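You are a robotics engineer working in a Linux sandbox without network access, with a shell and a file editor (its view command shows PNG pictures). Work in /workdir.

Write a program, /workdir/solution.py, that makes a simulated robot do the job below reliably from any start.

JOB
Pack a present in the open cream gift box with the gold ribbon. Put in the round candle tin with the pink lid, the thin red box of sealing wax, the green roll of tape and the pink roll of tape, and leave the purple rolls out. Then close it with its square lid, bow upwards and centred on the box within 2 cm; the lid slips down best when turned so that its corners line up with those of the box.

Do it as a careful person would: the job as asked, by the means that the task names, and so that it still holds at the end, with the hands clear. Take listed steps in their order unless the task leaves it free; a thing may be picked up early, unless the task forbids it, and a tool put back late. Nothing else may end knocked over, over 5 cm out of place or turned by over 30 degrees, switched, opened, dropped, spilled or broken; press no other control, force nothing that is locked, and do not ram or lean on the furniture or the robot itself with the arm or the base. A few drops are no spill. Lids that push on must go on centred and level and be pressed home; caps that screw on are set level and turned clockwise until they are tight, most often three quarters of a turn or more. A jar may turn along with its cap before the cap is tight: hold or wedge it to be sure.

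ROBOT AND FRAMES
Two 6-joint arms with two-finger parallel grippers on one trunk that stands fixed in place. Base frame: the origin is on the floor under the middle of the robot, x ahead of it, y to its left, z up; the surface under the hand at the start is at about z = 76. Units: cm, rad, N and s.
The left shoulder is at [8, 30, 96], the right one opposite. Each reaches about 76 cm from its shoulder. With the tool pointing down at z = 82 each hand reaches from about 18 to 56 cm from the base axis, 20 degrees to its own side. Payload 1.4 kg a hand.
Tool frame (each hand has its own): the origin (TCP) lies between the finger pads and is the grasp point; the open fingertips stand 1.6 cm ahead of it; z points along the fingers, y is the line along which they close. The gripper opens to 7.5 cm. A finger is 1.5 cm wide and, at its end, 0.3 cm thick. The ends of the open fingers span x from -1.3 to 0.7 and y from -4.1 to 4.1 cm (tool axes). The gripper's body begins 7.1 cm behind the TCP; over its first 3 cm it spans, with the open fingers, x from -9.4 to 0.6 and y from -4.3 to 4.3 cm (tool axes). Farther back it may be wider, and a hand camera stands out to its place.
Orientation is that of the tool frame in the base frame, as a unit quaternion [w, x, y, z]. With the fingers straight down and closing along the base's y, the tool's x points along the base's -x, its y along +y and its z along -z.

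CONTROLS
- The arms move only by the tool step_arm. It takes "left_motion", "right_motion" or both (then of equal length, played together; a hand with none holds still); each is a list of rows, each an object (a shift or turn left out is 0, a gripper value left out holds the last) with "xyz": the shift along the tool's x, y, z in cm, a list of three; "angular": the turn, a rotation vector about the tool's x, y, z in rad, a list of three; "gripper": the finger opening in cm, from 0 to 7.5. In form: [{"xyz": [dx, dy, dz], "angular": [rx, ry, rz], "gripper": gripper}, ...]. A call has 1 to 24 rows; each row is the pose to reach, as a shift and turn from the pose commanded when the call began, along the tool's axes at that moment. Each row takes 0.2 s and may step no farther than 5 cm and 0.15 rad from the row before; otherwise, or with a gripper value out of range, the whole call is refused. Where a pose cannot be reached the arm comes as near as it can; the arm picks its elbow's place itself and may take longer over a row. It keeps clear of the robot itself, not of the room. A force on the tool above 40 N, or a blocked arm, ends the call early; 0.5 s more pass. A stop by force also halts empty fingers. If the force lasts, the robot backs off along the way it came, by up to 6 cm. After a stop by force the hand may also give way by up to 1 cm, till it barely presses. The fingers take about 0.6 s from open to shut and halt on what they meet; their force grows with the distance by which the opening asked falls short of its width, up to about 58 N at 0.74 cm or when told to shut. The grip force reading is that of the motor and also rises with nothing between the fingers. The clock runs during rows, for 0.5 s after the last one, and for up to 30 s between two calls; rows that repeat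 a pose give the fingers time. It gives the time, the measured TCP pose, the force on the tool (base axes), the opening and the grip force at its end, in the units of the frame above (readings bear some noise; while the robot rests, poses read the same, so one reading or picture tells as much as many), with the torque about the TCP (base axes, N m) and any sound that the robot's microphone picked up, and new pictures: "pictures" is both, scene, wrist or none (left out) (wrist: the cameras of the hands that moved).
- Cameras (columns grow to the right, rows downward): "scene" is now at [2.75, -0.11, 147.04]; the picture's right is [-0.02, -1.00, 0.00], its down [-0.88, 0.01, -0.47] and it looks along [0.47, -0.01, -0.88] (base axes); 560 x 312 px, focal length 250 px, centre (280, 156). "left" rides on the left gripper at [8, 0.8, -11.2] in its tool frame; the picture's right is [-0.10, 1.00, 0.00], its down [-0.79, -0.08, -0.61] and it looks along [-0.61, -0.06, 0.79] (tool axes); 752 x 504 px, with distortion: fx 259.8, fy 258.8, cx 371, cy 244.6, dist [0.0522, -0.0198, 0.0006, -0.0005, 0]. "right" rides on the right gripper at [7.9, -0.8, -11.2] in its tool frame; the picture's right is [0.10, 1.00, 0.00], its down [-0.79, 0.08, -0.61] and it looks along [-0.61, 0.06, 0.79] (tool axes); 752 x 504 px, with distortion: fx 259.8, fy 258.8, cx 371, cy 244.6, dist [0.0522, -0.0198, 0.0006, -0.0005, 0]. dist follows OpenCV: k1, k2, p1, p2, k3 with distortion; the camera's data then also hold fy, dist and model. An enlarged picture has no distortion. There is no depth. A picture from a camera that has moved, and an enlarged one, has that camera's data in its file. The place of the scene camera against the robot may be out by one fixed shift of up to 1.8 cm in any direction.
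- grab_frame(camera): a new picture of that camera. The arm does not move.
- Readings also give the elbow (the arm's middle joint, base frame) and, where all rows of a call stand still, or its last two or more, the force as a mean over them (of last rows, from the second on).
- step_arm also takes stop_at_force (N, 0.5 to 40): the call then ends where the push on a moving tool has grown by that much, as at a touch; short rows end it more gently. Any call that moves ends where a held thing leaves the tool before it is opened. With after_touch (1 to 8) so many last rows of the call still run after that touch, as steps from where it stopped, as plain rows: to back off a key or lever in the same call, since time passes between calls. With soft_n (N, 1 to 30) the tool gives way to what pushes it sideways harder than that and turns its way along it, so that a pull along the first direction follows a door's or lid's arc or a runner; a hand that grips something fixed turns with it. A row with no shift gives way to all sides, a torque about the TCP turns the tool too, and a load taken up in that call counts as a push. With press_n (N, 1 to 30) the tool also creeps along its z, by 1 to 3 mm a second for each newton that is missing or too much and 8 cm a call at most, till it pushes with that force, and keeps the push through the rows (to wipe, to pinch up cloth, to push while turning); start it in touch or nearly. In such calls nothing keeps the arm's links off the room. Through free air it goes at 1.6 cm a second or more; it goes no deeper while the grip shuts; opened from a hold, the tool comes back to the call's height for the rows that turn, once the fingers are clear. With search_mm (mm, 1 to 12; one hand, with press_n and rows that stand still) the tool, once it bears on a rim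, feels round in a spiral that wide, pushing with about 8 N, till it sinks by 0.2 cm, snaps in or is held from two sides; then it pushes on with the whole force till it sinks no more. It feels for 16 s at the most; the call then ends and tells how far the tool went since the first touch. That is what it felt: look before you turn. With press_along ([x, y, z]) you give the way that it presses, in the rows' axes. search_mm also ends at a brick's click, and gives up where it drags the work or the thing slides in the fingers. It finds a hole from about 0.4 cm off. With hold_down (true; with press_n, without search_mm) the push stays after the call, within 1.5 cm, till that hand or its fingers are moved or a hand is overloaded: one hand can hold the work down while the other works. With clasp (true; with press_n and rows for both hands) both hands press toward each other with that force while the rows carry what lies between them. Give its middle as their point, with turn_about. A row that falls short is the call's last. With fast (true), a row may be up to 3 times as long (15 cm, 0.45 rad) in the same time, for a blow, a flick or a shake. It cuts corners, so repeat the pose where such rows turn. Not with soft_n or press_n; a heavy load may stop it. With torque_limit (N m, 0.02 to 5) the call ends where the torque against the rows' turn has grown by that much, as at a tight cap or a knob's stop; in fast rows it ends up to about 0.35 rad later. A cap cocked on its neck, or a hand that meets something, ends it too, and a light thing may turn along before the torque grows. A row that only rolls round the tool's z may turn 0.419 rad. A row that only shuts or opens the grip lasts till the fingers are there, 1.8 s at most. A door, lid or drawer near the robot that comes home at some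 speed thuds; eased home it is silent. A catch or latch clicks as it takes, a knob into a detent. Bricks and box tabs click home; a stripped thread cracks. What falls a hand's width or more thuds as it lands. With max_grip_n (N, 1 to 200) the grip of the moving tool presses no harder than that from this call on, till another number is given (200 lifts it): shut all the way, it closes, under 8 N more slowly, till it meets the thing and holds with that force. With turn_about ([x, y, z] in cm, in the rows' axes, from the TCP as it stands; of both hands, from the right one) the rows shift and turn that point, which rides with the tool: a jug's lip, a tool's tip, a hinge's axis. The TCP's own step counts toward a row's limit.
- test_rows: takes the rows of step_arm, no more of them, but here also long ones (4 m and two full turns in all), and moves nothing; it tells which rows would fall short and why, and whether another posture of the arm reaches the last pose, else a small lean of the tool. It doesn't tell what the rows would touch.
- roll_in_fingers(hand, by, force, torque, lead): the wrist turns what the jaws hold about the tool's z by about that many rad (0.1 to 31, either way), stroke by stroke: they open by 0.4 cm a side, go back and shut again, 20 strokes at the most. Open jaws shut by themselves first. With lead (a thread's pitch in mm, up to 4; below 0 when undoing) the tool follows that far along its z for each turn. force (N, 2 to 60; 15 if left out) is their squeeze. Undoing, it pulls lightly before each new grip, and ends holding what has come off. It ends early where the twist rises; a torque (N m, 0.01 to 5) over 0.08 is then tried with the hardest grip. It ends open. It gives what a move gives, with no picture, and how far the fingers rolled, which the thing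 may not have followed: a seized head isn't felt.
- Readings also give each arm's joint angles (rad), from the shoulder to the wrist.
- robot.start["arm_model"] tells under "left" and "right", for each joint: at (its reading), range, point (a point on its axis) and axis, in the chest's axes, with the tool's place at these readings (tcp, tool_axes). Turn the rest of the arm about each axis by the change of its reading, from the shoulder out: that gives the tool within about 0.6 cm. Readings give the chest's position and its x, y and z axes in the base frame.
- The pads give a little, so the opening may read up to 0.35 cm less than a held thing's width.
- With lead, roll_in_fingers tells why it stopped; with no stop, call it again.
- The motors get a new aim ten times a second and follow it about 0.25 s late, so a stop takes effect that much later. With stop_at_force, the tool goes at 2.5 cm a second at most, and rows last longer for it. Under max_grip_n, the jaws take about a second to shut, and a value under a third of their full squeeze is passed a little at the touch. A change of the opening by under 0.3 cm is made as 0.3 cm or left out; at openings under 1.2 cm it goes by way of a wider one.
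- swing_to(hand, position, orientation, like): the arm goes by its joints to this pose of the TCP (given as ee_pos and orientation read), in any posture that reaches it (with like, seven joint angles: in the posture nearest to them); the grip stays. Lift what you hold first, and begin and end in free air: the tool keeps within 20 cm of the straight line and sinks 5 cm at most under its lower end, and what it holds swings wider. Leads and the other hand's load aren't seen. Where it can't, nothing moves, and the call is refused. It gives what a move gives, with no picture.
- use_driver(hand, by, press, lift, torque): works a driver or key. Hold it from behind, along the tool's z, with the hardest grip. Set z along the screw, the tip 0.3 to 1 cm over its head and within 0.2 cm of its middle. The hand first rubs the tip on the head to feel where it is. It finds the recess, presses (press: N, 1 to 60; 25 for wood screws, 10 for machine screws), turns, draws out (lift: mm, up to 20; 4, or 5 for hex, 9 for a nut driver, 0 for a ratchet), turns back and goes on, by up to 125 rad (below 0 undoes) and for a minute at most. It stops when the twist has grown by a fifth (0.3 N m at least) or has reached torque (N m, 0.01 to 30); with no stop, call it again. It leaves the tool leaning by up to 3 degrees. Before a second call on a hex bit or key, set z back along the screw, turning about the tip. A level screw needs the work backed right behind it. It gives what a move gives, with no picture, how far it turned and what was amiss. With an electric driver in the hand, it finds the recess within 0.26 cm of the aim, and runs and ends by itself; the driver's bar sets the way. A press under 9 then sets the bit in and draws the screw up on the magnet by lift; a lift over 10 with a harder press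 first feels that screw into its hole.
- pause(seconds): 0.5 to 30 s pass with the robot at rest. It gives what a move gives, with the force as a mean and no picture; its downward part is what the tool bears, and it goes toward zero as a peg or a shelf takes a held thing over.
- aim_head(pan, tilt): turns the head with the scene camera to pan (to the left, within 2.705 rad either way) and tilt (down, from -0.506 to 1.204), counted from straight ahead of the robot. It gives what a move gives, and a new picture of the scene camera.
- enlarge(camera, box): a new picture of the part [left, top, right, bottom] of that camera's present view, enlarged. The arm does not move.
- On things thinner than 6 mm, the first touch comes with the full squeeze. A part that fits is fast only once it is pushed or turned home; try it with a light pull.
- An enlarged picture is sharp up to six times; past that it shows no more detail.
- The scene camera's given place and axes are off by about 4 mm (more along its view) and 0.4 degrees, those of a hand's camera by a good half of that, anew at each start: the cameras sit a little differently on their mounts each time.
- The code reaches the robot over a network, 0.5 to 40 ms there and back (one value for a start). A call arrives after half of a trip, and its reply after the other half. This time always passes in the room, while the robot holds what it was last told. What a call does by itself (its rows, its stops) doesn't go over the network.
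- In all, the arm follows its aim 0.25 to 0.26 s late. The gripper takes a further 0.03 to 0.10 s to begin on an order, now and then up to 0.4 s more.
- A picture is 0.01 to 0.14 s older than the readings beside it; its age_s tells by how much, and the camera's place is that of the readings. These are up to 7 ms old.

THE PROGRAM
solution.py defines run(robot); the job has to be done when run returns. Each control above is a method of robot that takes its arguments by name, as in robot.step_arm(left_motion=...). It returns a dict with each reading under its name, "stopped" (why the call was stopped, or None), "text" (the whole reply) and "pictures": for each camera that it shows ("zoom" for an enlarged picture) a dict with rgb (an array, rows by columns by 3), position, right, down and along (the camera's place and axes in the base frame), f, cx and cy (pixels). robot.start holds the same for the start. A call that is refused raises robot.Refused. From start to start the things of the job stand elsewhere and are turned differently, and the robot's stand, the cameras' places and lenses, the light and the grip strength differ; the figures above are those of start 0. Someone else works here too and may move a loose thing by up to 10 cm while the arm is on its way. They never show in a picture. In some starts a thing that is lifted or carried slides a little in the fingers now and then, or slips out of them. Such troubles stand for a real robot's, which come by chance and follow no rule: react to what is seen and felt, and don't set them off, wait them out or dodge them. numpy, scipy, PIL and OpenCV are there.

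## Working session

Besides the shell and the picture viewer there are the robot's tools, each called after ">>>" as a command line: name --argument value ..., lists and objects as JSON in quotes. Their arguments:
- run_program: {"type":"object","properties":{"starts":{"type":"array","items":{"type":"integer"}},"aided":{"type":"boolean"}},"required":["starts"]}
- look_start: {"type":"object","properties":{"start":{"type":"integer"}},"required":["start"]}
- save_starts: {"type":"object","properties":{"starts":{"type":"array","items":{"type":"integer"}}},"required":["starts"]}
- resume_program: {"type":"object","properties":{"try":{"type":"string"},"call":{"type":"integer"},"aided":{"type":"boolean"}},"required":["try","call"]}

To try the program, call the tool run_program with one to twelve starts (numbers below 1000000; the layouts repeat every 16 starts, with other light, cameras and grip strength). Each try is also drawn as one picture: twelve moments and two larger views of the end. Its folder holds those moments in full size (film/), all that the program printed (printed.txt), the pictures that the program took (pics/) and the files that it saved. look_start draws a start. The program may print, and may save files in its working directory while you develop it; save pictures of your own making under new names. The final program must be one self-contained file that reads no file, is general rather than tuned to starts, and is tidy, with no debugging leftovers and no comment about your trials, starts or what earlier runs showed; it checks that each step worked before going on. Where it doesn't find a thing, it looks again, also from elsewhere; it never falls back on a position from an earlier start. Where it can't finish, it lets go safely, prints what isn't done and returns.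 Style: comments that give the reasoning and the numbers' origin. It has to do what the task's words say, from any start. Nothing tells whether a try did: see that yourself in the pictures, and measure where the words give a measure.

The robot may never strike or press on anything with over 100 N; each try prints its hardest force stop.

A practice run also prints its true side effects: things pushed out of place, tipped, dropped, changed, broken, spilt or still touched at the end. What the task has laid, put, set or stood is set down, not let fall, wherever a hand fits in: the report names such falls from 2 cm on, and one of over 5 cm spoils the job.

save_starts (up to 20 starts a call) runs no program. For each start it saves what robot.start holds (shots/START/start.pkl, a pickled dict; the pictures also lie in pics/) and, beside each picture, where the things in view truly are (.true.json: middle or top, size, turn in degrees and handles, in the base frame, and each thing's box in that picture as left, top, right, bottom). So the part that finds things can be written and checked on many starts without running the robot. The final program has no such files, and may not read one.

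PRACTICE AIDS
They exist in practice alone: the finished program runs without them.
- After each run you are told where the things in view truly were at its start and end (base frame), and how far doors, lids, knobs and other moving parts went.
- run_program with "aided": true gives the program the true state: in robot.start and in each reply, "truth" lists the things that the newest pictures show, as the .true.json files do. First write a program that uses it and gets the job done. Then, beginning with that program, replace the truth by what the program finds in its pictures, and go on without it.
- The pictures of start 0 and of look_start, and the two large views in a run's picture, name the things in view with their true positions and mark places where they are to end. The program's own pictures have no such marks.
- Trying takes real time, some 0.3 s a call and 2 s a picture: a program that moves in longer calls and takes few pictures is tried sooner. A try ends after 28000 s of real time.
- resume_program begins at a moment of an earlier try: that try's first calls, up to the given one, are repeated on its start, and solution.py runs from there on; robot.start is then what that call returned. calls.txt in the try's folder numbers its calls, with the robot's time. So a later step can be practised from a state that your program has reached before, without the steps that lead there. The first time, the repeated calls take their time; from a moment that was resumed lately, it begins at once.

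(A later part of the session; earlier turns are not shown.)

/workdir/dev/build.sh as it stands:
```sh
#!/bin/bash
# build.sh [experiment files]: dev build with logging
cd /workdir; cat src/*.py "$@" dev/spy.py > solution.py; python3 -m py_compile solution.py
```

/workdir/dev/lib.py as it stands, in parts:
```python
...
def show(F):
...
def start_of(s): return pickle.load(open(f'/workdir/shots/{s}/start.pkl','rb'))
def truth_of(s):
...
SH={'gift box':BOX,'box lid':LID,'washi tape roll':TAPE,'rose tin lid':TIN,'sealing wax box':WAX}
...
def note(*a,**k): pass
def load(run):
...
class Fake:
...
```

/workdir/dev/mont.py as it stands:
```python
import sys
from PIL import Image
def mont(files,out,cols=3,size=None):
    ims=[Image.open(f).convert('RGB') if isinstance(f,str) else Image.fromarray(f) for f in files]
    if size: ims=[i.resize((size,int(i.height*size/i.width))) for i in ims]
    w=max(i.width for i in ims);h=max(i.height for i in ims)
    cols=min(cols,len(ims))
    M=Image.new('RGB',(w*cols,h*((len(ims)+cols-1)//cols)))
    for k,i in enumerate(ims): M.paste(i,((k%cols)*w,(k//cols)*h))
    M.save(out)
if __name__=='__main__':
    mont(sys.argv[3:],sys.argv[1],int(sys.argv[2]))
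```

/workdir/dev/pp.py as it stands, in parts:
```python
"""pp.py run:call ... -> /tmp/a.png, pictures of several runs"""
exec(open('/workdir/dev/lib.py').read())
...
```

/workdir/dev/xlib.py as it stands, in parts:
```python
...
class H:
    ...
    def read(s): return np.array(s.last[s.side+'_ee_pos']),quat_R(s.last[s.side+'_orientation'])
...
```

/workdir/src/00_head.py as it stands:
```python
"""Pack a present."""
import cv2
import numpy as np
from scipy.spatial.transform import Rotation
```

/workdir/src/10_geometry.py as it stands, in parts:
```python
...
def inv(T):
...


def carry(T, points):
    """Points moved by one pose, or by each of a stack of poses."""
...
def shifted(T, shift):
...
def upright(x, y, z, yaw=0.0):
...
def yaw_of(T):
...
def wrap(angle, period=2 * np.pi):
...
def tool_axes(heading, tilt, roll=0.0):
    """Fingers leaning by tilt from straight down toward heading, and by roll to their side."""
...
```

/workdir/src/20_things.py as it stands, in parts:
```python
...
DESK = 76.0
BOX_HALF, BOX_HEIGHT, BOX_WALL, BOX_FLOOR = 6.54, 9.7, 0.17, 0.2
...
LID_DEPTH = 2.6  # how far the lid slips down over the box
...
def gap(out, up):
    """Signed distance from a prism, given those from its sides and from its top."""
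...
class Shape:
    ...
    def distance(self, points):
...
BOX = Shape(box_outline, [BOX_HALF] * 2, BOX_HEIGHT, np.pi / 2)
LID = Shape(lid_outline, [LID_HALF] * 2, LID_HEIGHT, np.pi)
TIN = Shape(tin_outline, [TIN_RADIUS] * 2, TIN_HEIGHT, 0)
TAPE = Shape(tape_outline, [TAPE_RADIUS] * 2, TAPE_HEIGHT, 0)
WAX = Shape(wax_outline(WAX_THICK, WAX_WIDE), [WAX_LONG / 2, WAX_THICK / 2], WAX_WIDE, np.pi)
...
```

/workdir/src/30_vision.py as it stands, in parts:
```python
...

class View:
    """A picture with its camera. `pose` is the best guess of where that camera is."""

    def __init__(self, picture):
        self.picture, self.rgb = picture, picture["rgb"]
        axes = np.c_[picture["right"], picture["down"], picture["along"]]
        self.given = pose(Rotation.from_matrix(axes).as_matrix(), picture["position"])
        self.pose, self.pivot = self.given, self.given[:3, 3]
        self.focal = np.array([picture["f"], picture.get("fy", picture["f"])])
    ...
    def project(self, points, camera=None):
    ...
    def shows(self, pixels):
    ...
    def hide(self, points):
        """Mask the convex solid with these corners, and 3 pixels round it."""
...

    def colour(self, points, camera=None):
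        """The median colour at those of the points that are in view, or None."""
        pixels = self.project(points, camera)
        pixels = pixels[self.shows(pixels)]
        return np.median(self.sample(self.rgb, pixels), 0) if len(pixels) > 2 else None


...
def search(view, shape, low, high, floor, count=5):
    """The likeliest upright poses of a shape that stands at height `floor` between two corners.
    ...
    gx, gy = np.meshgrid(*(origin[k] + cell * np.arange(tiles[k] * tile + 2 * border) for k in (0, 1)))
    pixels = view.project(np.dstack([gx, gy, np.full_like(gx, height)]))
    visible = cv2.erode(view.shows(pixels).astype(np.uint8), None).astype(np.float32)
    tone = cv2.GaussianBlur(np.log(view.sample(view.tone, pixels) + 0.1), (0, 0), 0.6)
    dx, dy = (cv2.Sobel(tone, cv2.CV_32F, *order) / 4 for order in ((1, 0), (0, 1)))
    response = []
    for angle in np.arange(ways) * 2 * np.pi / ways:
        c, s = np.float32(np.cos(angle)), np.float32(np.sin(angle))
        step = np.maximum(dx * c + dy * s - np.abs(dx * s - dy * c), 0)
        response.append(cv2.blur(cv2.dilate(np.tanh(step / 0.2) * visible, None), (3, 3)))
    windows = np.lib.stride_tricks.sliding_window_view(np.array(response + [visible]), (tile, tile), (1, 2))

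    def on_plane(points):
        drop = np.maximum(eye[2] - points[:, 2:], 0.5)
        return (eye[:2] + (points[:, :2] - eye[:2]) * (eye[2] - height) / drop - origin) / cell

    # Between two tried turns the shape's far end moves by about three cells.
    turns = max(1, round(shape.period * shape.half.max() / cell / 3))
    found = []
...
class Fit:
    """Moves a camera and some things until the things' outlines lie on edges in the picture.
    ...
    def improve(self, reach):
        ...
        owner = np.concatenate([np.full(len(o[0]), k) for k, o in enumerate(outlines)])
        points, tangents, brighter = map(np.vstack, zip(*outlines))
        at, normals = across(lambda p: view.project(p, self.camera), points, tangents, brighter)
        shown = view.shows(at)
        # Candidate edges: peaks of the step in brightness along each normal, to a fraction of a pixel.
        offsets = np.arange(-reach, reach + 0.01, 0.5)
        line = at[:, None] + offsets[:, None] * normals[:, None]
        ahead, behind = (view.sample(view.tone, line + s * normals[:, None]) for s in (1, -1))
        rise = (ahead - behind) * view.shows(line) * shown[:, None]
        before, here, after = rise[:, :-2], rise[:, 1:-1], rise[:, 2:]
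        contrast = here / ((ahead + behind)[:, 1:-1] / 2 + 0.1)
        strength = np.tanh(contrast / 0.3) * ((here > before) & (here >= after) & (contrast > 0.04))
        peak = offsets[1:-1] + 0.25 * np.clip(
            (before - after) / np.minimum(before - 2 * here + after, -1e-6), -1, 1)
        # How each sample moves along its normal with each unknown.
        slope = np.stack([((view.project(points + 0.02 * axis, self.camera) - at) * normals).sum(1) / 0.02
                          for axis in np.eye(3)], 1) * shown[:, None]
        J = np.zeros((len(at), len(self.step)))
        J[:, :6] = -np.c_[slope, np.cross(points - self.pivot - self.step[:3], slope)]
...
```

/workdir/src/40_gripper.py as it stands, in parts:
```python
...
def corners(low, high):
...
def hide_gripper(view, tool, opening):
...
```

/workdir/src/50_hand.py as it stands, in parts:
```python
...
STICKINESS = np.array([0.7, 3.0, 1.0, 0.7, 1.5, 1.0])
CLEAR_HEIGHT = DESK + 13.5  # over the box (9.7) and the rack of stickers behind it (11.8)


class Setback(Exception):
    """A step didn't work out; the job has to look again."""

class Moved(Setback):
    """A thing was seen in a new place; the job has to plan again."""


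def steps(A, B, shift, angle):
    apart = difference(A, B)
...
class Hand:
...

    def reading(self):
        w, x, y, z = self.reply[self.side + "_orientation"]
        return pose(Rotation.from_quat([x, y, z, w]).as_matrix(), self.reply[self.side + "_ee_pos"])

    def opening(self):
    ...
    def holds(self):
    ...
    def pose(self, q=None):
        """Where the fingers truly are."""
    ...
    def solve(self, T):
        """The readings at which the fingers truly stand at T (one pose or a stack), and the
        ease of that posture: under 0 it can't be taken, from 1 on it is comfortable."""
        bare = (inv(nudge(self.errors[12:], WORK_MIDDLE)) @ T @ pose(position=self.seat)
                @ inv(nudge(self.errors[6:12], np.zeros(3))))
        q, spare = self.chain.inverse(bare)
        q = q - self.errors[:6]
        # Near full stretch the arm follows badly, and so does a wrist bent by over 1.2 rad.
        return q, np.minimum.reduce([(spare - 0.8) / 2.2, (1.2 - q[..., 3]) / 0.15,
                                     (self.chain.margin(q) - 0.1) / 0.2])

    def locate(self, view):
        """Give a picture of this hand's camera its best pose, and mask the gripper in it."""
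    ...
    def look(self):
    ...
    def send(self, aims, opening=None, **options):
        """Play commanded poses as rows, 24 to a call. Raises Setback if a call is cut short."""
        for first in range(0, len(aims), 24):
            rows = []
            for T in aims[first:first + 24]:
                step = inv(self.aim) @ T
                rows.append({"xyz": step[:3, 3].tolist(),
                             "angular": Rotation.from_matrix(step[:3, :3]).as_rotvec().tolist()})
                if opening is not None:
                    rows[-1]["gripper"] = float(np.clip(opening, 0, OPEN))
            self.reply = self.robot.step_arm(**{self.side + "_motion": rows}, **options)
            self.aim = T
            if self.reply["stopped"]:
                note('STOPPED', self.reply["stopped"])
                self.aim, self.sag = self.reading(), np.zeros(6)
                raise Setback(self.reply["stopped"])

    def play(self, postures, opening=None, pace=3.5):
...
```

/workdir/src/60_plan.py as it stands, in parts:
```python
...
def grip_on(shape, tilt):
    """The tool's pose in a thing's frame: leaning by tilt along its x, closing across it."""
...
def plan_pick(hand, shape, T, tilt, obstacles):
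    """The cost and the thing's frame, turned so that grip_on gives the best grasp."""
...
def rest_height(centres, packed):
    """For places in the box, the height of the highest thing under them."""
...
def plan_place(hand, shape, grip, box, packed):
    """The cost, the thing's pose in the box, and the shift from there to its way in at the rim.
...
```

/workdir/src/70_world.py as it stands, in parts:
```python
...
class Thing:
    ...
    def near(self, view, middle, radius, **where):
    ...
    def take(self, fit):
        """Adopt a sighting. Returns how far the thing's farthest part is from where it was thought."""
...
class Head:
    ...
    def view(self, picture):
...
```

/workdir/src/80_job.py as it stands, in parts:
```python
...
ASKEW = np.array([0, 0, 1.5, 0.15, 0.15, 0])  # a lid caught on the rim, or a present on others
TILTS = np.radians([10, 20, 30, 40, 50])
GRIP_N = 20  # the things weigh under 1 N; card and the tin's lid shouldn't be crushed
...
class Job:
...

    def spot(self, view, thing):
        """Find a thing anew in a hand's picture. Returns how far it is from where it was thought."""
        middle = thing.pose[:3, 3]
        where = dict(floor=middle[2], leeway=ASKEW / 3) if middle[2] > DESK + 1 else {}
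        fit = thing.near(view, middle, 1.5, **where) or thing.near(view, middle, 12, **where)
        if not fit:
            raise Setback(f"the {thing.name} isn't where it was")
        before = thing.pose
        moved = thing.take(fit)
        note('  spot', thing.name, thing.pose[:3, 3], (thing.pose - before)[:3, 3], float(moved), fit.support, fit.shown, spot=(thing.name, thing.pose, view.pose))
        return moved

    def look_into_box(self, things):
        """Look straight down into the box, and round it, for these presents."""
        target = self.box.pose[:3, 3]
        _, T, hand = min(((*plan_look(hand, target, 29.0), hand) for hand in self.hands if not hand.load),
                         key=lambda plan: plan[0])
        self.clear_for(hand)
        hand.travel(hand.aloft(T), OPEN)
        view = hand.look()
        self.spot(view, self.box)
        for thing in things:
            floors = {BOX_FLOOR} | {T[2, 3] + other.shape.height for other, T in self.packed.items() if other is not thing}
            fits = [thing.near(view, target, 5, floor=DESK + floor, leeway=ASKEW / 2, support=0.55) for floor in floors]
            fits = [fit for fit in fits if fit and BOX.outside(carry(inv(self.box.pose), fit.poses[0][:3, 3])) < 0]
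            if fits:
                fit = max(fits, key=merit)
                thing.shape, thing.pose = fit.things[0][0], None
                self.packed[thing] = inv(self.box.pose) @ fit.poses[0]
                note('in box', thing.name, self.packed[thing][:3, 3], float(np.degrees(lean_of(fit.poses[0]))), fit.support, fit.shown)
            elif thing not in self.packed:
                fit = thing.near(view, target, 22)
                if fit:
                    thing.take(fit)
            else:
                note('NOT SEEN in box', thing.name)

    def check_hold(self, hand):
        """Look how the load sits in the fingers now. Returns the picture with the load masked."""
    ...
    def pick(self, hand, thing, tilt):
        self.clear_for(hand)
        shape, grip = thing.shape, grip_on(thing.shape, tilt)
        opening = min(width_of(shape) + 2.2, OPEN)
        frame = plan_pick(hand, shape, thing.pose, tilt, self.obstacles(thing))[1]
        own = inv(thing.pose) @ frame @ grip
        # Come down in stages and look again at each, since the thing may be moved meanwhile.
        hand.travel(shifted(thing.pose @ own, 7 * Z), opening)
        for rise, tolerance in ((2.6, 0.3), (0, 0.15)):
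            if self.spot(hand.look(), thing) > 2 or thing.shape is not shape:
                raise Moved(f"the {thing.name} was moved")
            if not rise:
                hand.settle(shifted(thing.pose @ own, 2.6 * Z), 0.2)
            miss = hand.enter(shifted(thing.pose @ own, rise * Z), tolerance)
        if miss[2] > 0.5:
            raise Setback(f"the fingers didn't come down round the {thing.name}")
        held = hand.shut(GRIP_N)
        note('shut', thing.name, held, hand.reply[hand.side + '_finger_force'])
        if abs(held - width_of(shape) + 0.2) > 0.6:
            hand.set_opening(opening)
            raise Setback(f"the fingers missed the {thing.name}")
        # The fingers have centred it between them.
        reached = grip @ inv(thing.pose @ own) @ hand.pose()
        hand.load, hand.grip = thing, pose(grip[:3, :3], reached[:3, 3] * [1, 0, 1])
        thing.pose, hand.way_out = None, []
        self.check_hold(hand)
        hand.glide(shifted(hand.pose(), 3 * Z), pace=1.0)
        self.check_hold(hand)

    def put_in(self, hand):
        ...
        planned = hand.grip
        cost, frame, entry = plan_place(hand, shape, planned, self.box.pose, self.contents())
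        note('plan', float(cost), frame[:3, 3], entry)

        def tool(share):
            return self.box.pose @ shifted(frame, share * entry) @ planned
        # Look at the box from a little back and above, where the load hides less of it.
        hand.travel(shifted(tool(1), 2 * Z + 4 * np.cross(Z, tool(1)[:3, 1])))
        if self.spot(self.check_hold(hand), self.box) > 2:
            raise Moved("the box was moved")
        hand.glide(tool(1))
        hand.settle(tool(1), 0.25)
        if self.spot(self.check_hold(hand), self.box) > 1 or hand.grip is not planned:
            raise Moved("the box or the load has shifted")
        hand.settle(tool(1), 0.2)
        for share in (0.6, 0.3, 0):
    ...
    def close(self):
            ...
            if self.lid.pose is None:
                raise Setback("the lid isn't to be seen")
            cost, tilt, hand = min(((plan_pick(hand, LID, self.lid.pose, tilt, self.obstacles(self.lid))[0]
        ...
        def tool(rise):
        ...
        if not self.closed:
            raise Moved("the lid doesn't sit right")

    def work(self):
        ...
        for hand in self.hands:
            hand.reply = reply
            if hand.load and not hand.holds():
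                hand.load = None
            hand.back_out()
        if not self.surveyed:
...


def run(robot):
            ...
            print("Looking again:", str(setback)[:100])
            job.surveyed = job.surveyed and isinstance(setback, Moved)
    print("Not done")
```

```bash
cd /workdir && cat > dev/x_body.py <<'E'
def run(robot):
    import re
    h = Hand(robot, 'right')
    def edge_of(R, point, y, z):
        xs = np.arange(23, 5, -0.75); rows = []
        for x in xs:
            s = inv(h.aim) @ pose(R, np.array([x, y, z]) - R @ point)
            rows.append({"xyz": s[:3, 3].tolist(), "angular": Rotation.from_matrix(s[:3, :3]).as_rotvec().tolist()})
        t = robot.test_rows(right_motion=rows)['text']
        m = re.search(r'\(row (\d+): (\w+ \w+)', t)
        return '%5.1f%s' % (xs[int(m[1]) - 1], 'b' if 'arm' in m[2] else 'j') if m else '   -  '
    for tilt in (0.6, 0.25):
        for z in (84, 86, 87, 88, 89, 90, 91, 92, 94, 97, 100):
            note('cam', tilt, z, *[edge_of(tool_axes(0, tilt), np.array([7.9, -.8, -11.2]), y, z) for y in (-45, -37, -30, -22, -14, -5, 5)])
    for z in (78, 82, 86, 90):
        note('tcp', z, *[edge_of(tool_axes(1.3, 0), np.zeros(3), y, z) for y in (-30, -22, -14, -5, 5)])
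E
dev/build.sh dev/x_body.py
```

```text
(no output)
```

>>> run_program --starts '[2]' --aided true

```text
start 2: the program ran to its end; ended at 0 s after 174 calls; force stops 0; side effects: none; picture: runs/015_start2/film.png
truly, at the start (base frame, cm): rose candle tin middle [50.0, 18.0, 76.8], turned -90.0 degrees; gift box middle [49.2, 0.3, 80.8], turned -152.0 degrees; sealing wax box middle [27.0, 26.1, 78.3], turned -154.0 degrees; washi tape roll middle [28.4, 11.6, 76.7], turned 37.0 degrees; washi tape roll middle [27.0, -2.1, 76.7], turned 34.0 degrees; box lid middle [32.8, -21.7, 78.6], turned 82.0 degrees; polishing block middle [45.0, 40.0, 78.6], turned -90.0 degrees; eraser middle [53.5, 32.5, 76.6], turned -20.0 degrees; sticker pack middle [54.6, -20.5, 81.7], turned -90.0 degrees; rose tin lid middle [50.0, 18.0, 77.4], turned -90.0 degrees; sticker pack middle [57.4, -20.0, 81.9], turned -90.0 degrees; polish tin lid middle [45.0, 49.5, 78.3], turned -90.0 degrees; sticker pack middle [58.8, -19.5, 82.1], turned -90.0 degrees; card drawer middle [43.0, 28.3, 65.9], slid to 0.0 (shut 0.0, open 30.0); kraft card middle [55.0, -42.0, 76.0], turned -93.0 degrees; tape drawer middle [43.0, -26.0, 65.9], slid to 0.0 (shut 0.0, open 30.0)
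truly, at the end (base frame, cm): rose candle tin middle [50.0, 18.0, 76.8], turned -90.0 degrees; gift box middle [49.2, 0.3, 80.8], turned -152.0 degrees; sealing wax box middle [27.0, 26.1, 78.3], turned -154.0 degrees; washi tape roll middle [28.4, 11.6, 76.7], turned 37.0 degrees; washi tape roll middle [27.0, -2.1, 76.7], turned 34.0 degrees; box lid middle [32.8, -21.7, 78.6], turned 82.0 degrees; polishing block middle [45.0, 40.0, 78.6], turned -90.0 degrees; eraser middle [53.5, 32.5, 76.6], turned -20.0 degrees; sticker pack middle [54.6, -20.5, 81.7], turned -90.0 degrees; rose tin lid middle [50.0, 18.0, 77.4], turned -90.0 degrees; sticker pack middle [57.4, -20.0, 81.9], turned -90.0 degrees; polish tin lid middle [45.0, 49.5, 78.3], turned -90.0 degrees; sticker pack middle [58.8, -19.5, 82.1], turned -90.0 degrees; card drawer middle [43.0, 28.3, 65.9], slid to 0.0 (shut 0.0, open 30.0); kraft card middle [55.0, -42.0, 76.0], turned -93.0 degrees; tape drawer middle [43.0, -26.0, 65.9], slid to 0.0 (shut 0.0, open 30.0)
truly, parts that move: card drawer slides from 0 (shut) to 300 (open) mm: 0 at the start, 0 to 0 on the way, 0 at the end; tape drawer slides from 0 (shut) to 300 (open) mm: 0 at the start, 0 to 0 on the way, 0 at the end
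```

```bash
cd /workdir && cat runs/015_start2/notes.txt | cut -d']' -f2
```

```text
 cam 0.6 84   8.0b  18.5b  18.5b  18.5b  18.5b  18.5b  18.5b
 cam 0.6 86   6.5b  18.5b  18.5b  18.5b  18.5b  18.5b  18.5b
 cam 0.6 87   5.8b  16.2b  16.2b  16.2b  16.2b  16.2b  16.2b
 cam 0.6 88   5.8b  11.8b  11.8b  11.8b   5.8b   5.8b   5.8b
 cam 0.6 89    -    11.0b  11.8b  11.0b    -      -      -  
 cam 0.6 90    -    10.2b  11.8b   9.5b    -      -      -  
 cam 0.6 91    -     8.0b  13.2b   7.2b    -      -      -  
 cam 0.6 92    -      -    14.0b    -      -      -      -  
 cam 0.6 94    -     8.0b  14.8b    -      -      -      -  
 cam 0.6 97    -     8.0b  14.8b    -      -      -      -  
 cam 0.6 100    -      -    12.5b    -      -      -      -  
 cam 0.25 84   8.0b  18.5b  18.5b  18.5b  18.5b  18.5b  18.5b
 cam 0.25 86   8.0b  17.8b  17.8b  17.8b  17.8b  17.8b  17.8b
 cam 0.25 87   8.0b  11.8b  11.8b  11.8b   8.0b   8.0b   8.0b
 cam 0.25 88   7.2b  11.0b  11.8b  11.0b   8.0b   8.0b   8.0b
 cam 0.25 89   7.2b  10.2b  11.8b  10.2b   7.2b   7.2b   7.2b
 cam 0.25 90   7.2b   9.5b  11.8b   8.8b   7.2b   7.2b   7.2b
 cam 0.25 91   7.2b   7.2b  12.5b   7.2b   7.2b   7.2b   7.2b
 cam 0.25 92   6.5b   6.5b  13.2b   6.5b   6.5b   6.5b   6.5b
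 cam 0.25 94   6.5b   8.0b  14.8b   6.5b   6.5b   6.5b   6.5b
 cam 0.25 97    -     8.0b  14.0b    -      -      -      -  
 cam 0.25 100    -      -    12.5b    -      -      -      -  
 tcp 78  22.2b  22.2b  22.2b  22.2b  22.2b
 tcp 82  21.5b  21.5b  21.5b  21.5b  21.5b
 tcp 86  20.0b  20.0b  20.0b  20.0b  20.0b
 tcp 90  18.5b  12.5b    -      -      -  
```

```bash
cd /workdir
python3 - <<'E'
def sub(f,a,b):
    s=open(f).read(); assert s.count(a)==1,(f,a,s.count(a)); open(f,'w').write(s.replace(a,b))
sub('src/50_hand.py','''CLEAR_HEIGHT = DESK + 13.5  # over the box (9.7) and the rack of stickers behind it (11.8)
''','''CLEAR_HEIGHT = DESK + 15  # over the box (9.7) and the rack of stickers behind it (13)
# The robot's own platform, as test_rows outlines it, and the parts of the hand that may meet it
# or the shoulder: the camera and the corners of the rail, as balls.
PLATFORM_FRONT, PLATFORM_TOP, SHOULDER_RADIUS = 17.4, 86.2, 5.5
OUTERMOST = np.array([(7.9, 0, -11.2, 2.0)] + [(x, y, -6.5, 1.2) for x in (0.6, -9.4) for y in (-4.3, 4.3)]
                     + [(0, y, 1.6, 1.2) for y in (-4, 4)])
''')
sub('src/50_hand.py','''        # Near full stretch the arm follows badly, and so does a wrist bent by over 1.2 rad.
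        return q, np.minimum.reduce([(spare - 0.8) / 2.2, (1.2 - q[..., 3]) / 0.15,
''','''        balls = carry(bare, OUTERMOST[:, :3])
        room = np.minimum(gap(balls[..., 0] - PLATFORM_FRONT, balls[..., 2] - PLATFORM_TOP),
                          np.linalg.norm(balls - self.chain.points[1], axis=-1) - SHOULDER_RADIUS)
        room = (room - OUTERMOST[:, 3]).min(-1)
        # Near full stretch the arm follows badly, and so does a wrist bent by over 1.2 rad.
        return q, np.minimum.reduce([(spare - 0.8) / 2.2, (1.2 - q[..., 3]) / 0.15, (room - 0.3) / 1.5,
''')
sub('src/50_hand.py','''            if self.reply["stopped"]:
                note('STOPPED', self.reply["stopped"])
                self.aim, self.sag = self.reading(), np.zeros(6)
                raise Setback(self.reply["stopped"])
''','''            if self.reply["stopped"] or "out of reach" in self.reply["text"]:
                note('STOPPED', self.reply["text"].split("time:")[0].replace("\\n", " "))
                self.aim = None
                raise Setback(self.reply["stopped"] or f"the {self.side} hand fell short")

    def take_stock(self, reply):
        """Start afresh from a reply. Rows count from the pose last commanded, which isn't known
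        after a call that was cut short; commanding the pose at which the hand stands settles it."""
        self.reply = reply
        if self.aim is None:
            self.reply = self.robot.swing_to(hand=self.side, position=list(reply[self.side + "_ee_pos"]),
                                             orientation=list(reply[self.side + "_orientation"]),
                                             like=list(reply[self.side + "_joint angles"]))
            self.aim, self.sag = self.reading(reply), np.zeros(6)
        if self.load and not self.holds():
            self.load = None
''')
sub('src/50_hand.py','''    def reading(self):
        w, x, y, z = self.reply[self.side + "_orientation"]
        return pose(Rotation.from_quat([x, y, z, w]).as_matrix(), self.reply[self.side + "_ee_pos"])
''','''    def reading(self, reply=None):
        reply = reply or self.reply
        w, x, y, z = reply[self.side + "_orientation"]
        return pose(Rotation.from_quat([x, y, z, w]).as_matrix(), reply[self.side + "_ee_pos"])
''')
sub('src/80_job.py','''            hand.reply = reply
            if hand.load and not hand.holds():
                hand.load = None
''','''            hand.take_stock(reply)
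''')
sub('src/30_vision.py','''        rise = (ahead - behind) * view.shows(line) * shown[:, None]
''','''        rise = (ahead - behind) * view.shows(line) * shown[:, None]
        rise = np.maximum(rise, -REVERSED * rise)
''')
sub('src/30_vision.py','''        step = np.maximum(dx * c + dy * s - np.abs(dx * s - dy * c), 0)
        response.append(cv2.blur(cv2.dilate(np.tanh(step / 0.2) * visible, None), (3, 3)))
''','''        rise = dx * c + dy * s
        step = np.tanh(np.maximum(np.abs(rise) - np.abs(dx * s - dy * c), 0) / 0.2)
        response.append(cv2.blur(cv2.dilate(step * np.where(rise > 0, visible, REVERSED_S * visible), None), (3, 3)))
''')
sub('src/30_vision.py','''class View:''','''# An edge counts for less where it is darker on the side that should be brighter, as happens
# before the window's glare on the desk, or in the box.
REVERSED = 0.5
REVERSED_S = 0.5


class View:''')
E
cat > dev/vt.py <<'E'
"""vt.py: wrist picture test set -> /tmp/set.pkl"""
exec(open('/workdir/dev/lib.py').read())
N={'rose tin lid':'candle tin','sealing wax box':'sealing wax','washi tape roll':'tape','box lid':'lid','gift box':'gift box'}
out=[]
for d in sys.argv[1:]:
  for d in sorted(glob.glob('runs/'+d+'*')):
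    run=d[5:]; L=load(run); st=L[0][2]; H={s:Hand(Fake(st),s) for s in ('left','right')}
    sv={l.split()[2]:np.array(l.split('[')[2].split(']')[0].split(),float) for l in open(d+'/notes.txt').readlines()[::-1] if ' survey ' in l}
    tb=[t for t in st['truth'] if t['name']=='gift box'][0]; off=np.r_[sv['gift']-tb['centre'][:2],0]
    i=-1; cal=set(); R=[]
    for j,(n,k,r) in enumerate(L):
        if n=='note':
            if 'calib' in k: s,H[s].errors,H[s].seat=k['calib'][0],*k['calib'][1:]; cal.add(s)
            continue
        i+=1
        if n=='step_arm': last=r
        if n=='grab_frame' and k['camera'] in cal:
            h=H[k['camera']]; h.reply=last; v=h.locate(View(r['pictures'][h.side])); hide_gripper(v,v.tool,h.opening())
            nx=L[j+1][1] if j+1<len(L) and L[j+1][0]=='note' else {}
            held=None
            if 'hold' in nx:
                held=nx['hold'][0]; sh={'c':TIN,'s':WAX,'l':LID}.get(held[0],TAPE); v.hide(carry(v.tool@inv(nx['hold'][2]),sh.hull))
            th=[]
            for t in r['truth']:
                if t['name'] in N:
                    sh=SH[t['name']]; z=t['centre'][2]-{TIN:1.4,WAX:2.3,TAPE:.75,LID:2.6,BOX:4.8}[sh]
                    if t.get('tilt',0)>3 or z>80 or held and held.endswith(N[t['name']][-3:]) and np.linalg.norm(v.tool[:3,3]-t['centre']-off)<5: continue
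                    th.append((N[t['name']],upright(*(t['centre']+off)[:2],76 if z<76.15 else z,np.radians(t['yaw']+90))))
            v.picture=None; out.append((run,i,v.__dict__,th,held))
pickle.dump(out,open('/tmp/set.pkl','wb')); print(len(out))
E
python3 dev/vt.py 012 013_start1 013_start3 013_start4
cat > dev/ve.py <<'E'
exec(open('/workdir/dev/lib.py').read())
S=pickle.load(open('/tmp/set.pkl','rb'))
SHN={'candle tin':TIN,'sealing wax':WAX,'tape':TAPE,'lid':LID,'gift box':BOX}
def views():
    for run,i,d,th,held in S:
        v=View.__new__(View); v.__dict__=d; yield run,i,v,th,held
def cases():
  for run,i,v,th,held in views():
    box=[T for n,T in th if n=='gift box']
    for n,T in th:
        sh=SHN[n]; ray=v.pose[:3,3]-T[:3,3]-sh.height*Z; dist=np.linalg.norm(ray); el=np.degrees(np.arcsin(ray[2]/dist))
        inbox=T[2,3]>76.1
        if v.shows(v.project(carry(T,sh.hull))).mean()<.55 or dist>32 or el<15 or (inbox and (el<65 or held)): continue
        if box and sh is not BOX and not inbox and BOX.distance(carry(inv(box[0]),np.linspace(v.pose[:3,3],T[:3,3],30))).min()<sh.half[1]/2: continue
        yield run,i,v,n+('*' if inbox else ''),sh,T,el
if __name__=='__main__':
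  rnd=np.random.default_rng(0)
  for REVERSED in (0,.35,.5,.7):
    R={}
    for run,i,v,n,sh,T,el in cases():
        f=Fit(v,[(sh,T,v.on_desk)]); R.setdefault(n,[]).append((f.support[0],np.linalg.norm((f.poses[0]-T)[:2,3]),*[Fit(v,[(sh,shifted(T,[3*np.cos(a),3*np.sin(a),0]),v.on_desk)]).support[0] for a in (1,4)]))
    print(REVERSED)
    for n,r in sorted(R.items()): r=np.array(r); print('  %-13s'%n,len(r),'sup',np.percentile(r[:,0],[0,10,50]),'err',np.percentile(r[:,1],[50,90,100]),'false',np.percentile(r[:,2:],[50,90,100]))
E
python3 dev/ve.py
```

```text
152
0
  candle tin    7 sup [0.69 0.81 0.96] err [0.21 0.47 0.48] false [0.19 0.34 0.38]
  candle tin*   12 sup [0.65 0.75 0.84] err [0.22 0.28 0.34] false [0.25 0.31 0.35]
  gift box      59 sup [0.09 0.67 0.93] err [0.16 0.27 0.41] false [0.15 0.41 0.65]
  lid           27 sup [0.33 0.5  0.56] err [0.13 0.32 0.46] false [0.07 0.17 0.35]
  sealing wax   8 sup [0.84 0.86 0.96] err [0.2  0.46 0.49] false [0.29 0.6  0.74]
  sealing wax*  9 sup [0.66 0.77 0.98] err [0.23 0.28 0.28] false [0.38 0.67 0.71]
  tape          60 sup [0.56 0.71 0.91] err [0.16 0.31 0.54] false [0.19 0.31 0.58]
  tape*         9 sup [0.4  0.53 0.94] err [0.19 0.24 0.28] false [0.26 0.31 0.33]
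0.35
  candle tin    7 sup [0.69 0.81 0.96] err [0.21 0.47 0.48] false [0.24 0.34 0.38]
  candle tin*   12 sup [0.65 0.75 0.84] err [0.22 0.28 0.34] false [0.29 0.42 0.48]
  gift box      59 sup [0.09 0.7  0.95] err [0.16 0.27 0.39] false [0.18 0.45 0.64]
  lid           27 sup [0.48 0.5  0.58] err [0.13 0.35 0.46] false [0.09 0.19 0.31]
  sealing wax   8 sup [0.89 0.94 0.98] err [0.2  0.46 0.5 ] false [0.34 0.6  0.74]
  sealing wax*  9 sup [0.7  0.77 0.98] err [0.23 0.28 0.28] false [0.5  0.67 0.71]
  tape          60 sup [0.6  0.75 0.94] err [0.16 0.31 0.55] false [0.25 0.37 0.64]
  tape*         9 sup [0.56 0.56 0.96] err [0.19 0.24 0.28] false [0.33 0.41 0.44]
0.5
  candle tin    7 sup [0.69 0.81 0.96] err [0.21 0.47 0.48] false [0.25 0.38 0.4 ]
  candle tin*   12 sup [0.65 0.79 0.84] err [0.22 0.28 0.34] false [0.31 0.46 0.58]
  gift box      59 sup [0.11 0.74 0.96] err [0.16 0.28 0.38] false [0.2  0.46 0.65]
  lid           27 sup [0.47 0.49 0.58] err [0.13 0.35 0.47] false [0.1  0.18 0.29]
  sealing wax   8 sup [0.95 0.98 1.  ] err [0.21 0.46 0.5 ] false [0.31 0.61 0.74]
  sealing wax*  9 sup [0.77 0.81 0.98] err [0.23 0.28 0.28] false [0.53 0.67 0.71]
  tape          60 sup [0.63 0.82 0.94] err [0.16 0.31 0.61] false [0.25 0.38 0.68]
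  tape*         9 sup [0.62 0.62 0.96] err [0.2  0.24 0.28] false [0.37 0.46 0.48]
0.7
  candle tin    7 sup [0.67 0.8  0.96] err [0.21 0.47 0.48] false [0.29 0.43 0.44]
  candle tin*   12 sup [0.67 0.79 0.84] err [0.22 0.28 0.34] false [0.34 0.53 0.69]
  gift box      59 sup [0.1  0.73 0.96] err [0.16 0.28 0.46] false [0.22 0.48 0.64]
  lid           27 sup [0.47 0.51 0.59] err [0.13 0.34 0.47] false [0.11 0.19 0.34]
  sealing wax   8 sup [0.75 0.89 1.  ] err [0.21 0.42 0.45] false [0.33 0.61 0.78]
  sealing wax*  9 sup [0.79 0.85 0.98] err [0.23 0.28 0.28] false [0.54 0.68 0.71]
  tape          60 sup [0.6  0.85 0.94] err [0.16 0.31 0.62] false [0.25 0.42 0.73]
  tape*         9 sup [0.62 0.68 0.98] err [0.2  0.24 0.28] false [0.44 0.53 0.56]
```

```bash
cd /workdir && grep '\[98\].*~sight seal' runs/013_start1/notes.txt | cut -c1-110 | head -5; cat > dev/t3.py <<'E'
__name__='x'; exec(open('/workdir/dev/ve.py').read())
F=[(n,run,i,Fit(v,[(sh,T,v.on_desk)])) for run,i,v,n,sh,T,el in cases() if n in('lid','gift box')]
ims=[]
for name,idx in (('lid',(0,6,14)),('gift box',(0,1,3))):
    G=sorted([f for f in F if f[0]==name],key=lambda f:f[3].support[0])
    for k in idx:
        n,run,i,f=G[k]; im=show(f)[:330,100:660]; cv2.putText(im,'%s %d %.2f'%(run[-6:],i,f.support[0]),(5,320),0,.7,(0,255,255),2); ims.append(im)
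cv2.imwrite('/tmp/a.png',np.vstack([np.hstack(ims[:3]),np.hstack(ims[3:])])[...,::-1])
E
python3 dev/t3.py
```

```text
[98]     ~sight sealing wax [54.46  2.   76.32] 58.39 0.12 [0.68] [0.73] None
[98]     ~sight sealing wax [52.98 -9.3  76.15] 148.57 0.42 [0.57] [1.] None
[98]     ~sight sealing wax [ 64.33 -10.78  76.14] 58.27 0.46 [0.52] [1.] None
[98]     ~sight sealing wax [60.89  3.58 76.22] 148.39 0.35 [0.5] [1.] None
[98]     ~sight sealing wax [55.43  2.75 76.17] 58.41 0.25 [0.68] [0.7] None
```

View /tmp/a.png

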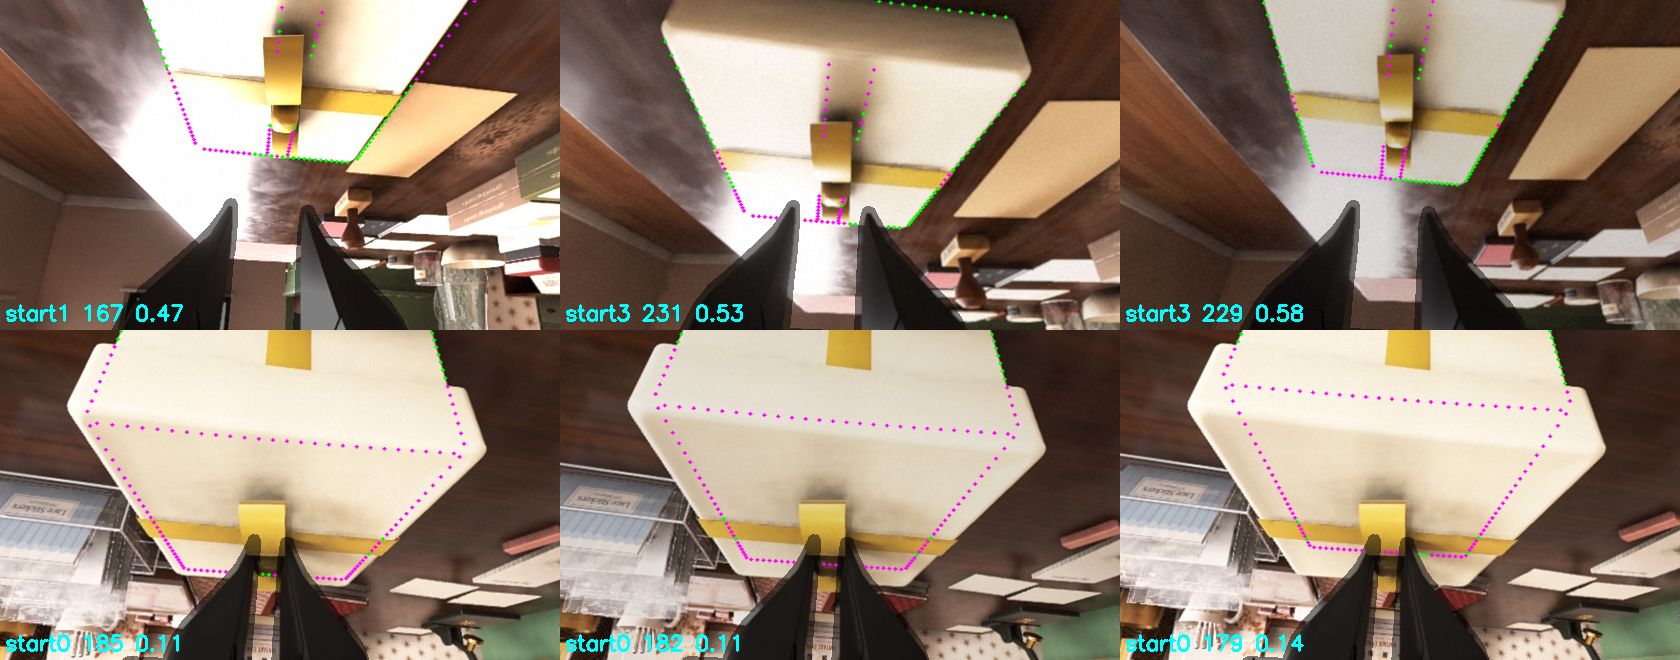

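```bash
cd /workdir && sed -i "s/np.radians(t\['yaw'\]+90))))/np.radians(t['yaw']+90*(sh is not LID)))))/; s/v.picture=None; out/v.picture=None\n            if not (run[:3]=='012' and i>170): out/" dev/vt.py && python3 dev/vt.py 012 013_start1 013_start3 013_start4 && python3 - <<'E'
def sub(f,a,b):
    s=open(f).read(); assert s.count(a)==1,(f,a,s.count(a)); open(f,'w').write(s.replace(a,b))
sub('src/30_vision.py','''    def colour(self''','''    def through(self, corners):
        """A copy that shows only what is seen through an opening with these corners."""
        view, window = copy.copy(self), np.zeros_like(self.clear)
        cv2.fillConvexPoly(window, cv2.convexHull(np.round(self.project(corners)).astype(np.int32)), 1)
        view.clear = self.clear * window
        return view

    def colour(self''')
sub('src/00_head.py','import cv2','import copy\n\nimport cv2')
E
cat > dev/t3.py <<'E'
__name__='x'; exec(open('/workdir/dev/ve.py').read())
import time
boxes={(run,i):[T for n,T in th if n=='gift box'] for run,i,v,th,held in views()}
for REVERSED_S in (0,.5):
    rnd=np.random.default_rng(0); R={}; t0=time.time()
    for run,i,v,n,sh,T,el in cases():
        c=T[:2,3]+rnd.uniform(-3,3,2)
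        if '*' in n: v=v.through(carry(boxes[run,i][0],corners((-6.2,-6.2,9.7),(6.2,6.2,9.7))))
        F=[Fit(v,[(sh,G,v.on_desk)]) for G in search(v,sh,c-4.4,c+4.4,T[2,3],3)]
        ok=[f for f in F if np.linalg.norm((f.poses[0]-T)[:2,3])<.7 and (not sh.period or abs(wrap(yaw_of(f.poses[0])-yaw_of(T),sh.period))<.1)]
        no=[f for f in F if np.linalg.norm((f.poses[0]-T)[:2,3])>1 and f.shown[0]>.35]
        R.setdefault(n,[]).append((max([f.support[0] for f in ok],default=0),max([f.support[0] for f in no],default=0),el))
    print(REVERSED_S,time.time()-t0)
    for n,r in sorted(R.items()): r=np.array(r); print('  %-13s'%n,len(r),'miss at',r[r[:,0]==0,2].round(),'sup',np.percentile(r[r[:,0]>0,0],[0,10,50]),'false',np.percentile(r[:,1],[50,90,100]))
E
python3 dev/t3.py
```

```text
147
0 3.3267910480499268
  candle tin    7 miss at [] sup [0.67 0.8  0.96] false [0. 0. 0.]
  candle tin*   12 miss at [] sup [0.67 0.77 0.82] false [0. 0. 0.]
  gift box      55 miss at [36. 38. 34.] sup [0.67 0.84 0.96] false [0.24 0.34 0.5 ]
  lid           27 miss at [37.] sup [0.58 0.64 0.74] false [0.18 0.25 0.33]
  sealing wax   8 miss at [31. 23. 32.] sup [1. 1. 1.] false [0.74 0.78 0.82]
  sealing wax*  9 miss at [] sup [0.77 0.81 0.98] false [0.52 0.59 0.61]
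  tape          60 miss at [] sup [0.56 0.79 0.94] false [0. 0. 0.]
  tape*         9 miss at [87.] sup [0.56 0.62 0.97] false [0.  0.1 0.5]
0.5 3.193801164627075
  candle tin    7 miss at [] sup [0.67 0.8  0.96] false [0. 0. 0.]
  candle tin*   12 miss at [] sup [0.67 0.77 0.82] false [0. 0. 0.]
  gift box      55 miss at [36. 34.] sup [0.55 0.79 0.96] false [0.22 0.35 0.5 ]
  lid           27 miss at [37.] sup [0.58 0.63 0.74] false [0.15 0.26 0.41]
  sealing wax   8 miss at [31. 23.] sup [1. 1. 1.] false [0.65 0.76 0.77]
  sealing wax*  9 miss at [] sup [0.79 0.81 0.98] false [0.53 0.64 0.66]
  tape          60 miss at [] sup [0.67 0.82 0.93] false [0. 0. 0.]
  tape*         9 miss at [87.] sup [0.56 0.62 0.97] false [0.  0.1 0.5]
```

```bash
cd /workdir && python3 - <<'E'
def sub(f,a,b,n=1):
    s=open(f).read(); assert s.count(a)==n,(f,a,s.count(a)); open(f,'w').write(s.replace(a,b))
sub('src/30_vision.py','REVERSED_S = 0.5\n','')
sub('src/30_vision.py','REVERSED_S','REVERSED')
sub('src/50_hand.py','''class Moved(Setback):
    """A thing was seen in a new place; the job has to plan again."""


''','')
s=open('src/80_job.py').read()
a=s.index('    def spot('); b=s.index('    def look_into_box(')
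s=s[:a]+'''    def spot(self, view, thing, required=True):
        """Refine a thing's pose in a hand's picture. It is a setback if the thing has been moved."""
        before, shape = thing.pose, thing.shape
        where = dict(floor=before[2, 3], leeway=ASKEW / 3) if before[2, 3] > DESK + 1 else {}
        # Glare can wipe out half of an outline; but the wax box's long edges alone prove little.
        fit = thing.near(view, before[:3, 3], 4, support=0.8 if shape is WAX else 0.5, **where)
        if fit:
            moved = thing.take(fit)
            note('  spot', thing.name, thing.pose[:3, 3], (thing.pose - before)[:3, 3], float(moved), fit.support, fit.shown, spot=(thing.name, thing.pose, view.pose))
            if moved > 1.8 or thing.shape is not shape:
                raise Setback(f"the {thing.name} has been moved")
        elif required:
            raise Setback(f"the {thing.name} isn't where it was")
        else:
            note('  UNSEEN', thing.name)

'''+s[b:]
open('src/80_job.py','w').write(s)
f='src/80_job.py'
sub(f,'''        self.spot(view, self.box)
        for thing in things:''','''        self.spot(view, self.box)
        inner = BOX_HALF - 2 * BOX_WALL
        inside = view.through(carry(self.box.pose, corners((-inner, -inner, BOX_HEIGHT), (inner, inner, BOX_HEIGHT))))
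        for thing in things:''')
sub(f,'thing.near(view, target, 5, floor','thing.near(inside, target, 5, floor')
sub(f,'''            if self.spot(hand.look(), thing) > 2 or thing.shape is not shape:
                raise Moved(f"the {thing.name} was moved")
''','''            self.spot(hand.look(), thing, required=rise > 0)  # the last view is very flat
''')
sub(f,'''        if self.spot(self.check_hold(hand), self.box) > 2:
            raise Moved("the box was moved")
''','''        self.spot(self.check_hold(hand), self.box)
''',2)
sub(f,'''        if self.spot(self.check_hold(hand), self.box) > 1 or hand.grip is not planned:
            raise Moved("the box or the load has shifted")
''','''        self.spot(self.check_hold(hand), self.box)
''')
sub(f,'raise Moved("the lid','raise Setback("the lid')
sub(f,'job.surveyed and isinstance(setback, Moved)','False')
sub(f,'np.radians([10, 20, 30, 40, 50])','np.radians([0, 10, 20, 30, 40, 50])')
E
cat > dev/p2.py <<'E'
"""offline planning on all layouts"""
exec(open('/workdir/dev/lib.py').read())
def layout(s):
    st=start_of(s); th={}; tr=truth_of(s); k=0
    for t in tr:
        if t['name'] in SH:
            sh=SH[t['name']]; T=upright(*t['centre'][:2],76,np.radians(t['yaw']+90*(sh is not LID)))
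            th.setdefault(sh,[]).append(T)
    tin=th[TIN][0]; th[TAPE]=[T for T in th[TAPE] if np.linalg.norm((T-tin)[:2,3]-(12,-3))>1]
    return st,th
if __name__=='__main__':
  for s in map(int,sys.argv[1:]) if sys.argv[1:] else range(16):
    st,th=layout(s); hands=[Hand(Fake(st),x) for x in ('left','right')]; box=th[BOX][0]; packed=[]
    items=[(TIN,th[TIN][0]),(WAX,th[WAX][0])]+[(TAPE,T) for T in th[TAPE]]; out='%2d box %s'%(s,box[:2,3].round())
    for k,(sh,T) in enumerate(items):
        obs=[(BOX,box),(LID,th[LID][0])]+items[k+1:]; plans=[]
        for h in hands:
            for tilt in TILTS:
                c=plan_pick(h,sh,T,tilt,obs)[0]
                if c<1.5:
                    c2,fr,en=plan_place(h,sh,grip_on(sh,tilt),box,packed); plans.append((c+c2,c,c2,tilt,h.side,fr))
        if not plans: out+=' | NONE'; continue
        c,c1,c2,tilt,side,fr=min(plans,key=lambda p:p[0]); r=rest_height(fr[None,:3,3],packed)[0]
        out+=' | %s%2d %.2f %5.2f h%.1f'%(side[0],round(np.degrees(tilt)),c1,c2,fr[2,3]-r); packed.append((sh,upright(*fr[:2,3],r,yaw_of(fr))))
    print(out,flush=True)
E
time python3 dev/p2.py
```

```text
 0 box [48.  1.] | l30 0.01 -0.03 h0.7 | l30 0.00  0.21 h0.0 | l40 0.02  0.10 h0.2 | l50 0.01  0.14 h0.2
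 1 box [58. -5.] | l50 0.01  0.21 h0.8 | r40 0.00  0.38 h0.4 | r40 0.00  0.19 h0.4 | r40 0.00  0.10 h0.2
 2 box [49.  0.] | l40 0.01 -0.02 h0.7 | l30 0.04  0.24 h0.3 | r30 0.00  0.09 h0.1 | l40 0.00  0.05 h0.0
 3 box [53. -7.] | r50 0.03  0.02 h1.0 | r30 0.00  0.24 h0.0 | r40 0.00  0.11 h0.1 | r40 0.03  0.07 h0.1
 4 box [49.  1.] | l40 0.07  0.06 h1.0 | l20 0.07  0.29 h0.4 | r40 0.00  0.20 h0.4 | r40 0.03  0.07 h0.0
 5 box [55. -8.] | l50 0.07  0.11 h1.6 | r50 0.02  0.52 h1.3 | r40 0.11  0.38 h0.6 | r30 0.00  0.20 h0.2
 6 box [60.  0.] | l40 0.03  0.07 h1.3 | l40 0.00  0.51 h1.0 | r50 0.00  0.18 h0.3 | r50 0.00  0.11 h0.2
 7 box [ 42. -10.] | r40 0.03 -0.02 h0.9 | r20 0.00  0.25 h0.2 | r40 0.05  0.16 h0.2 | r40 0.08  0.10 h0.1
 8 box [ 39. -10.] | l20 0.13  0.11 h0.7 | l20 0.04  0.30 h0.1 | r40 0.00  0.08 h0.1 | r50 0.36  0.09 h0.1
 9 box [58.  2.] | l40 0.05  0.06 h1.0 | l40 0.00  0.39 h0.7 | l50 0.00  0.24 h0.5 | l50 0.00  0.16 h0.4
10 box [53. -7.] | l40 0.06  0.05 h0.8 | r30 0.00  0.22 h0.1 | r20 0.00  0.21 h0.3 | l50 0.01  0.15 h0.4
11 box [54.  4.] | l50 0.02  0.10 h1.1 | l30 0.02  0.22 h0.2 | l40 0.03  0.13 h0.1 | l40 0.00  0.07 h0.1
12 box [44.  2.] | l30 0.01  0.05 h0.6 | l20 0.02  0.26 h0.2 | l50 0.08  0.18 h0.4 | r50 0.09  0.15 h0.3
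13 box [49. -2.] | l30 0.12 -0.00 h0.9 | l30 0.01  0.28 h0.6 | l30 0.03  0.20 h0.4 | l40 0.00  0.11 h0.0
14 box [54.  2.] | l40 0.02  0.06 h1.3 | l30 0.01  0.29 h0.3 | l30 0.10  0.24 h0.6 | l40 0.01  0.11 h0.1
15 box [49.  6.] | l20 0.02  0.02 h1.1 | l20 0.02  0.15 h0.1 | r40 0.00  0.15 h0.2 | r40 0.01  0.07 h0.1
real	2m10.461s
user	1m56.962s
sys	0m13.664s
```

```bash
cd /workdir && dev/build.sh
```

```text
(no output)
```

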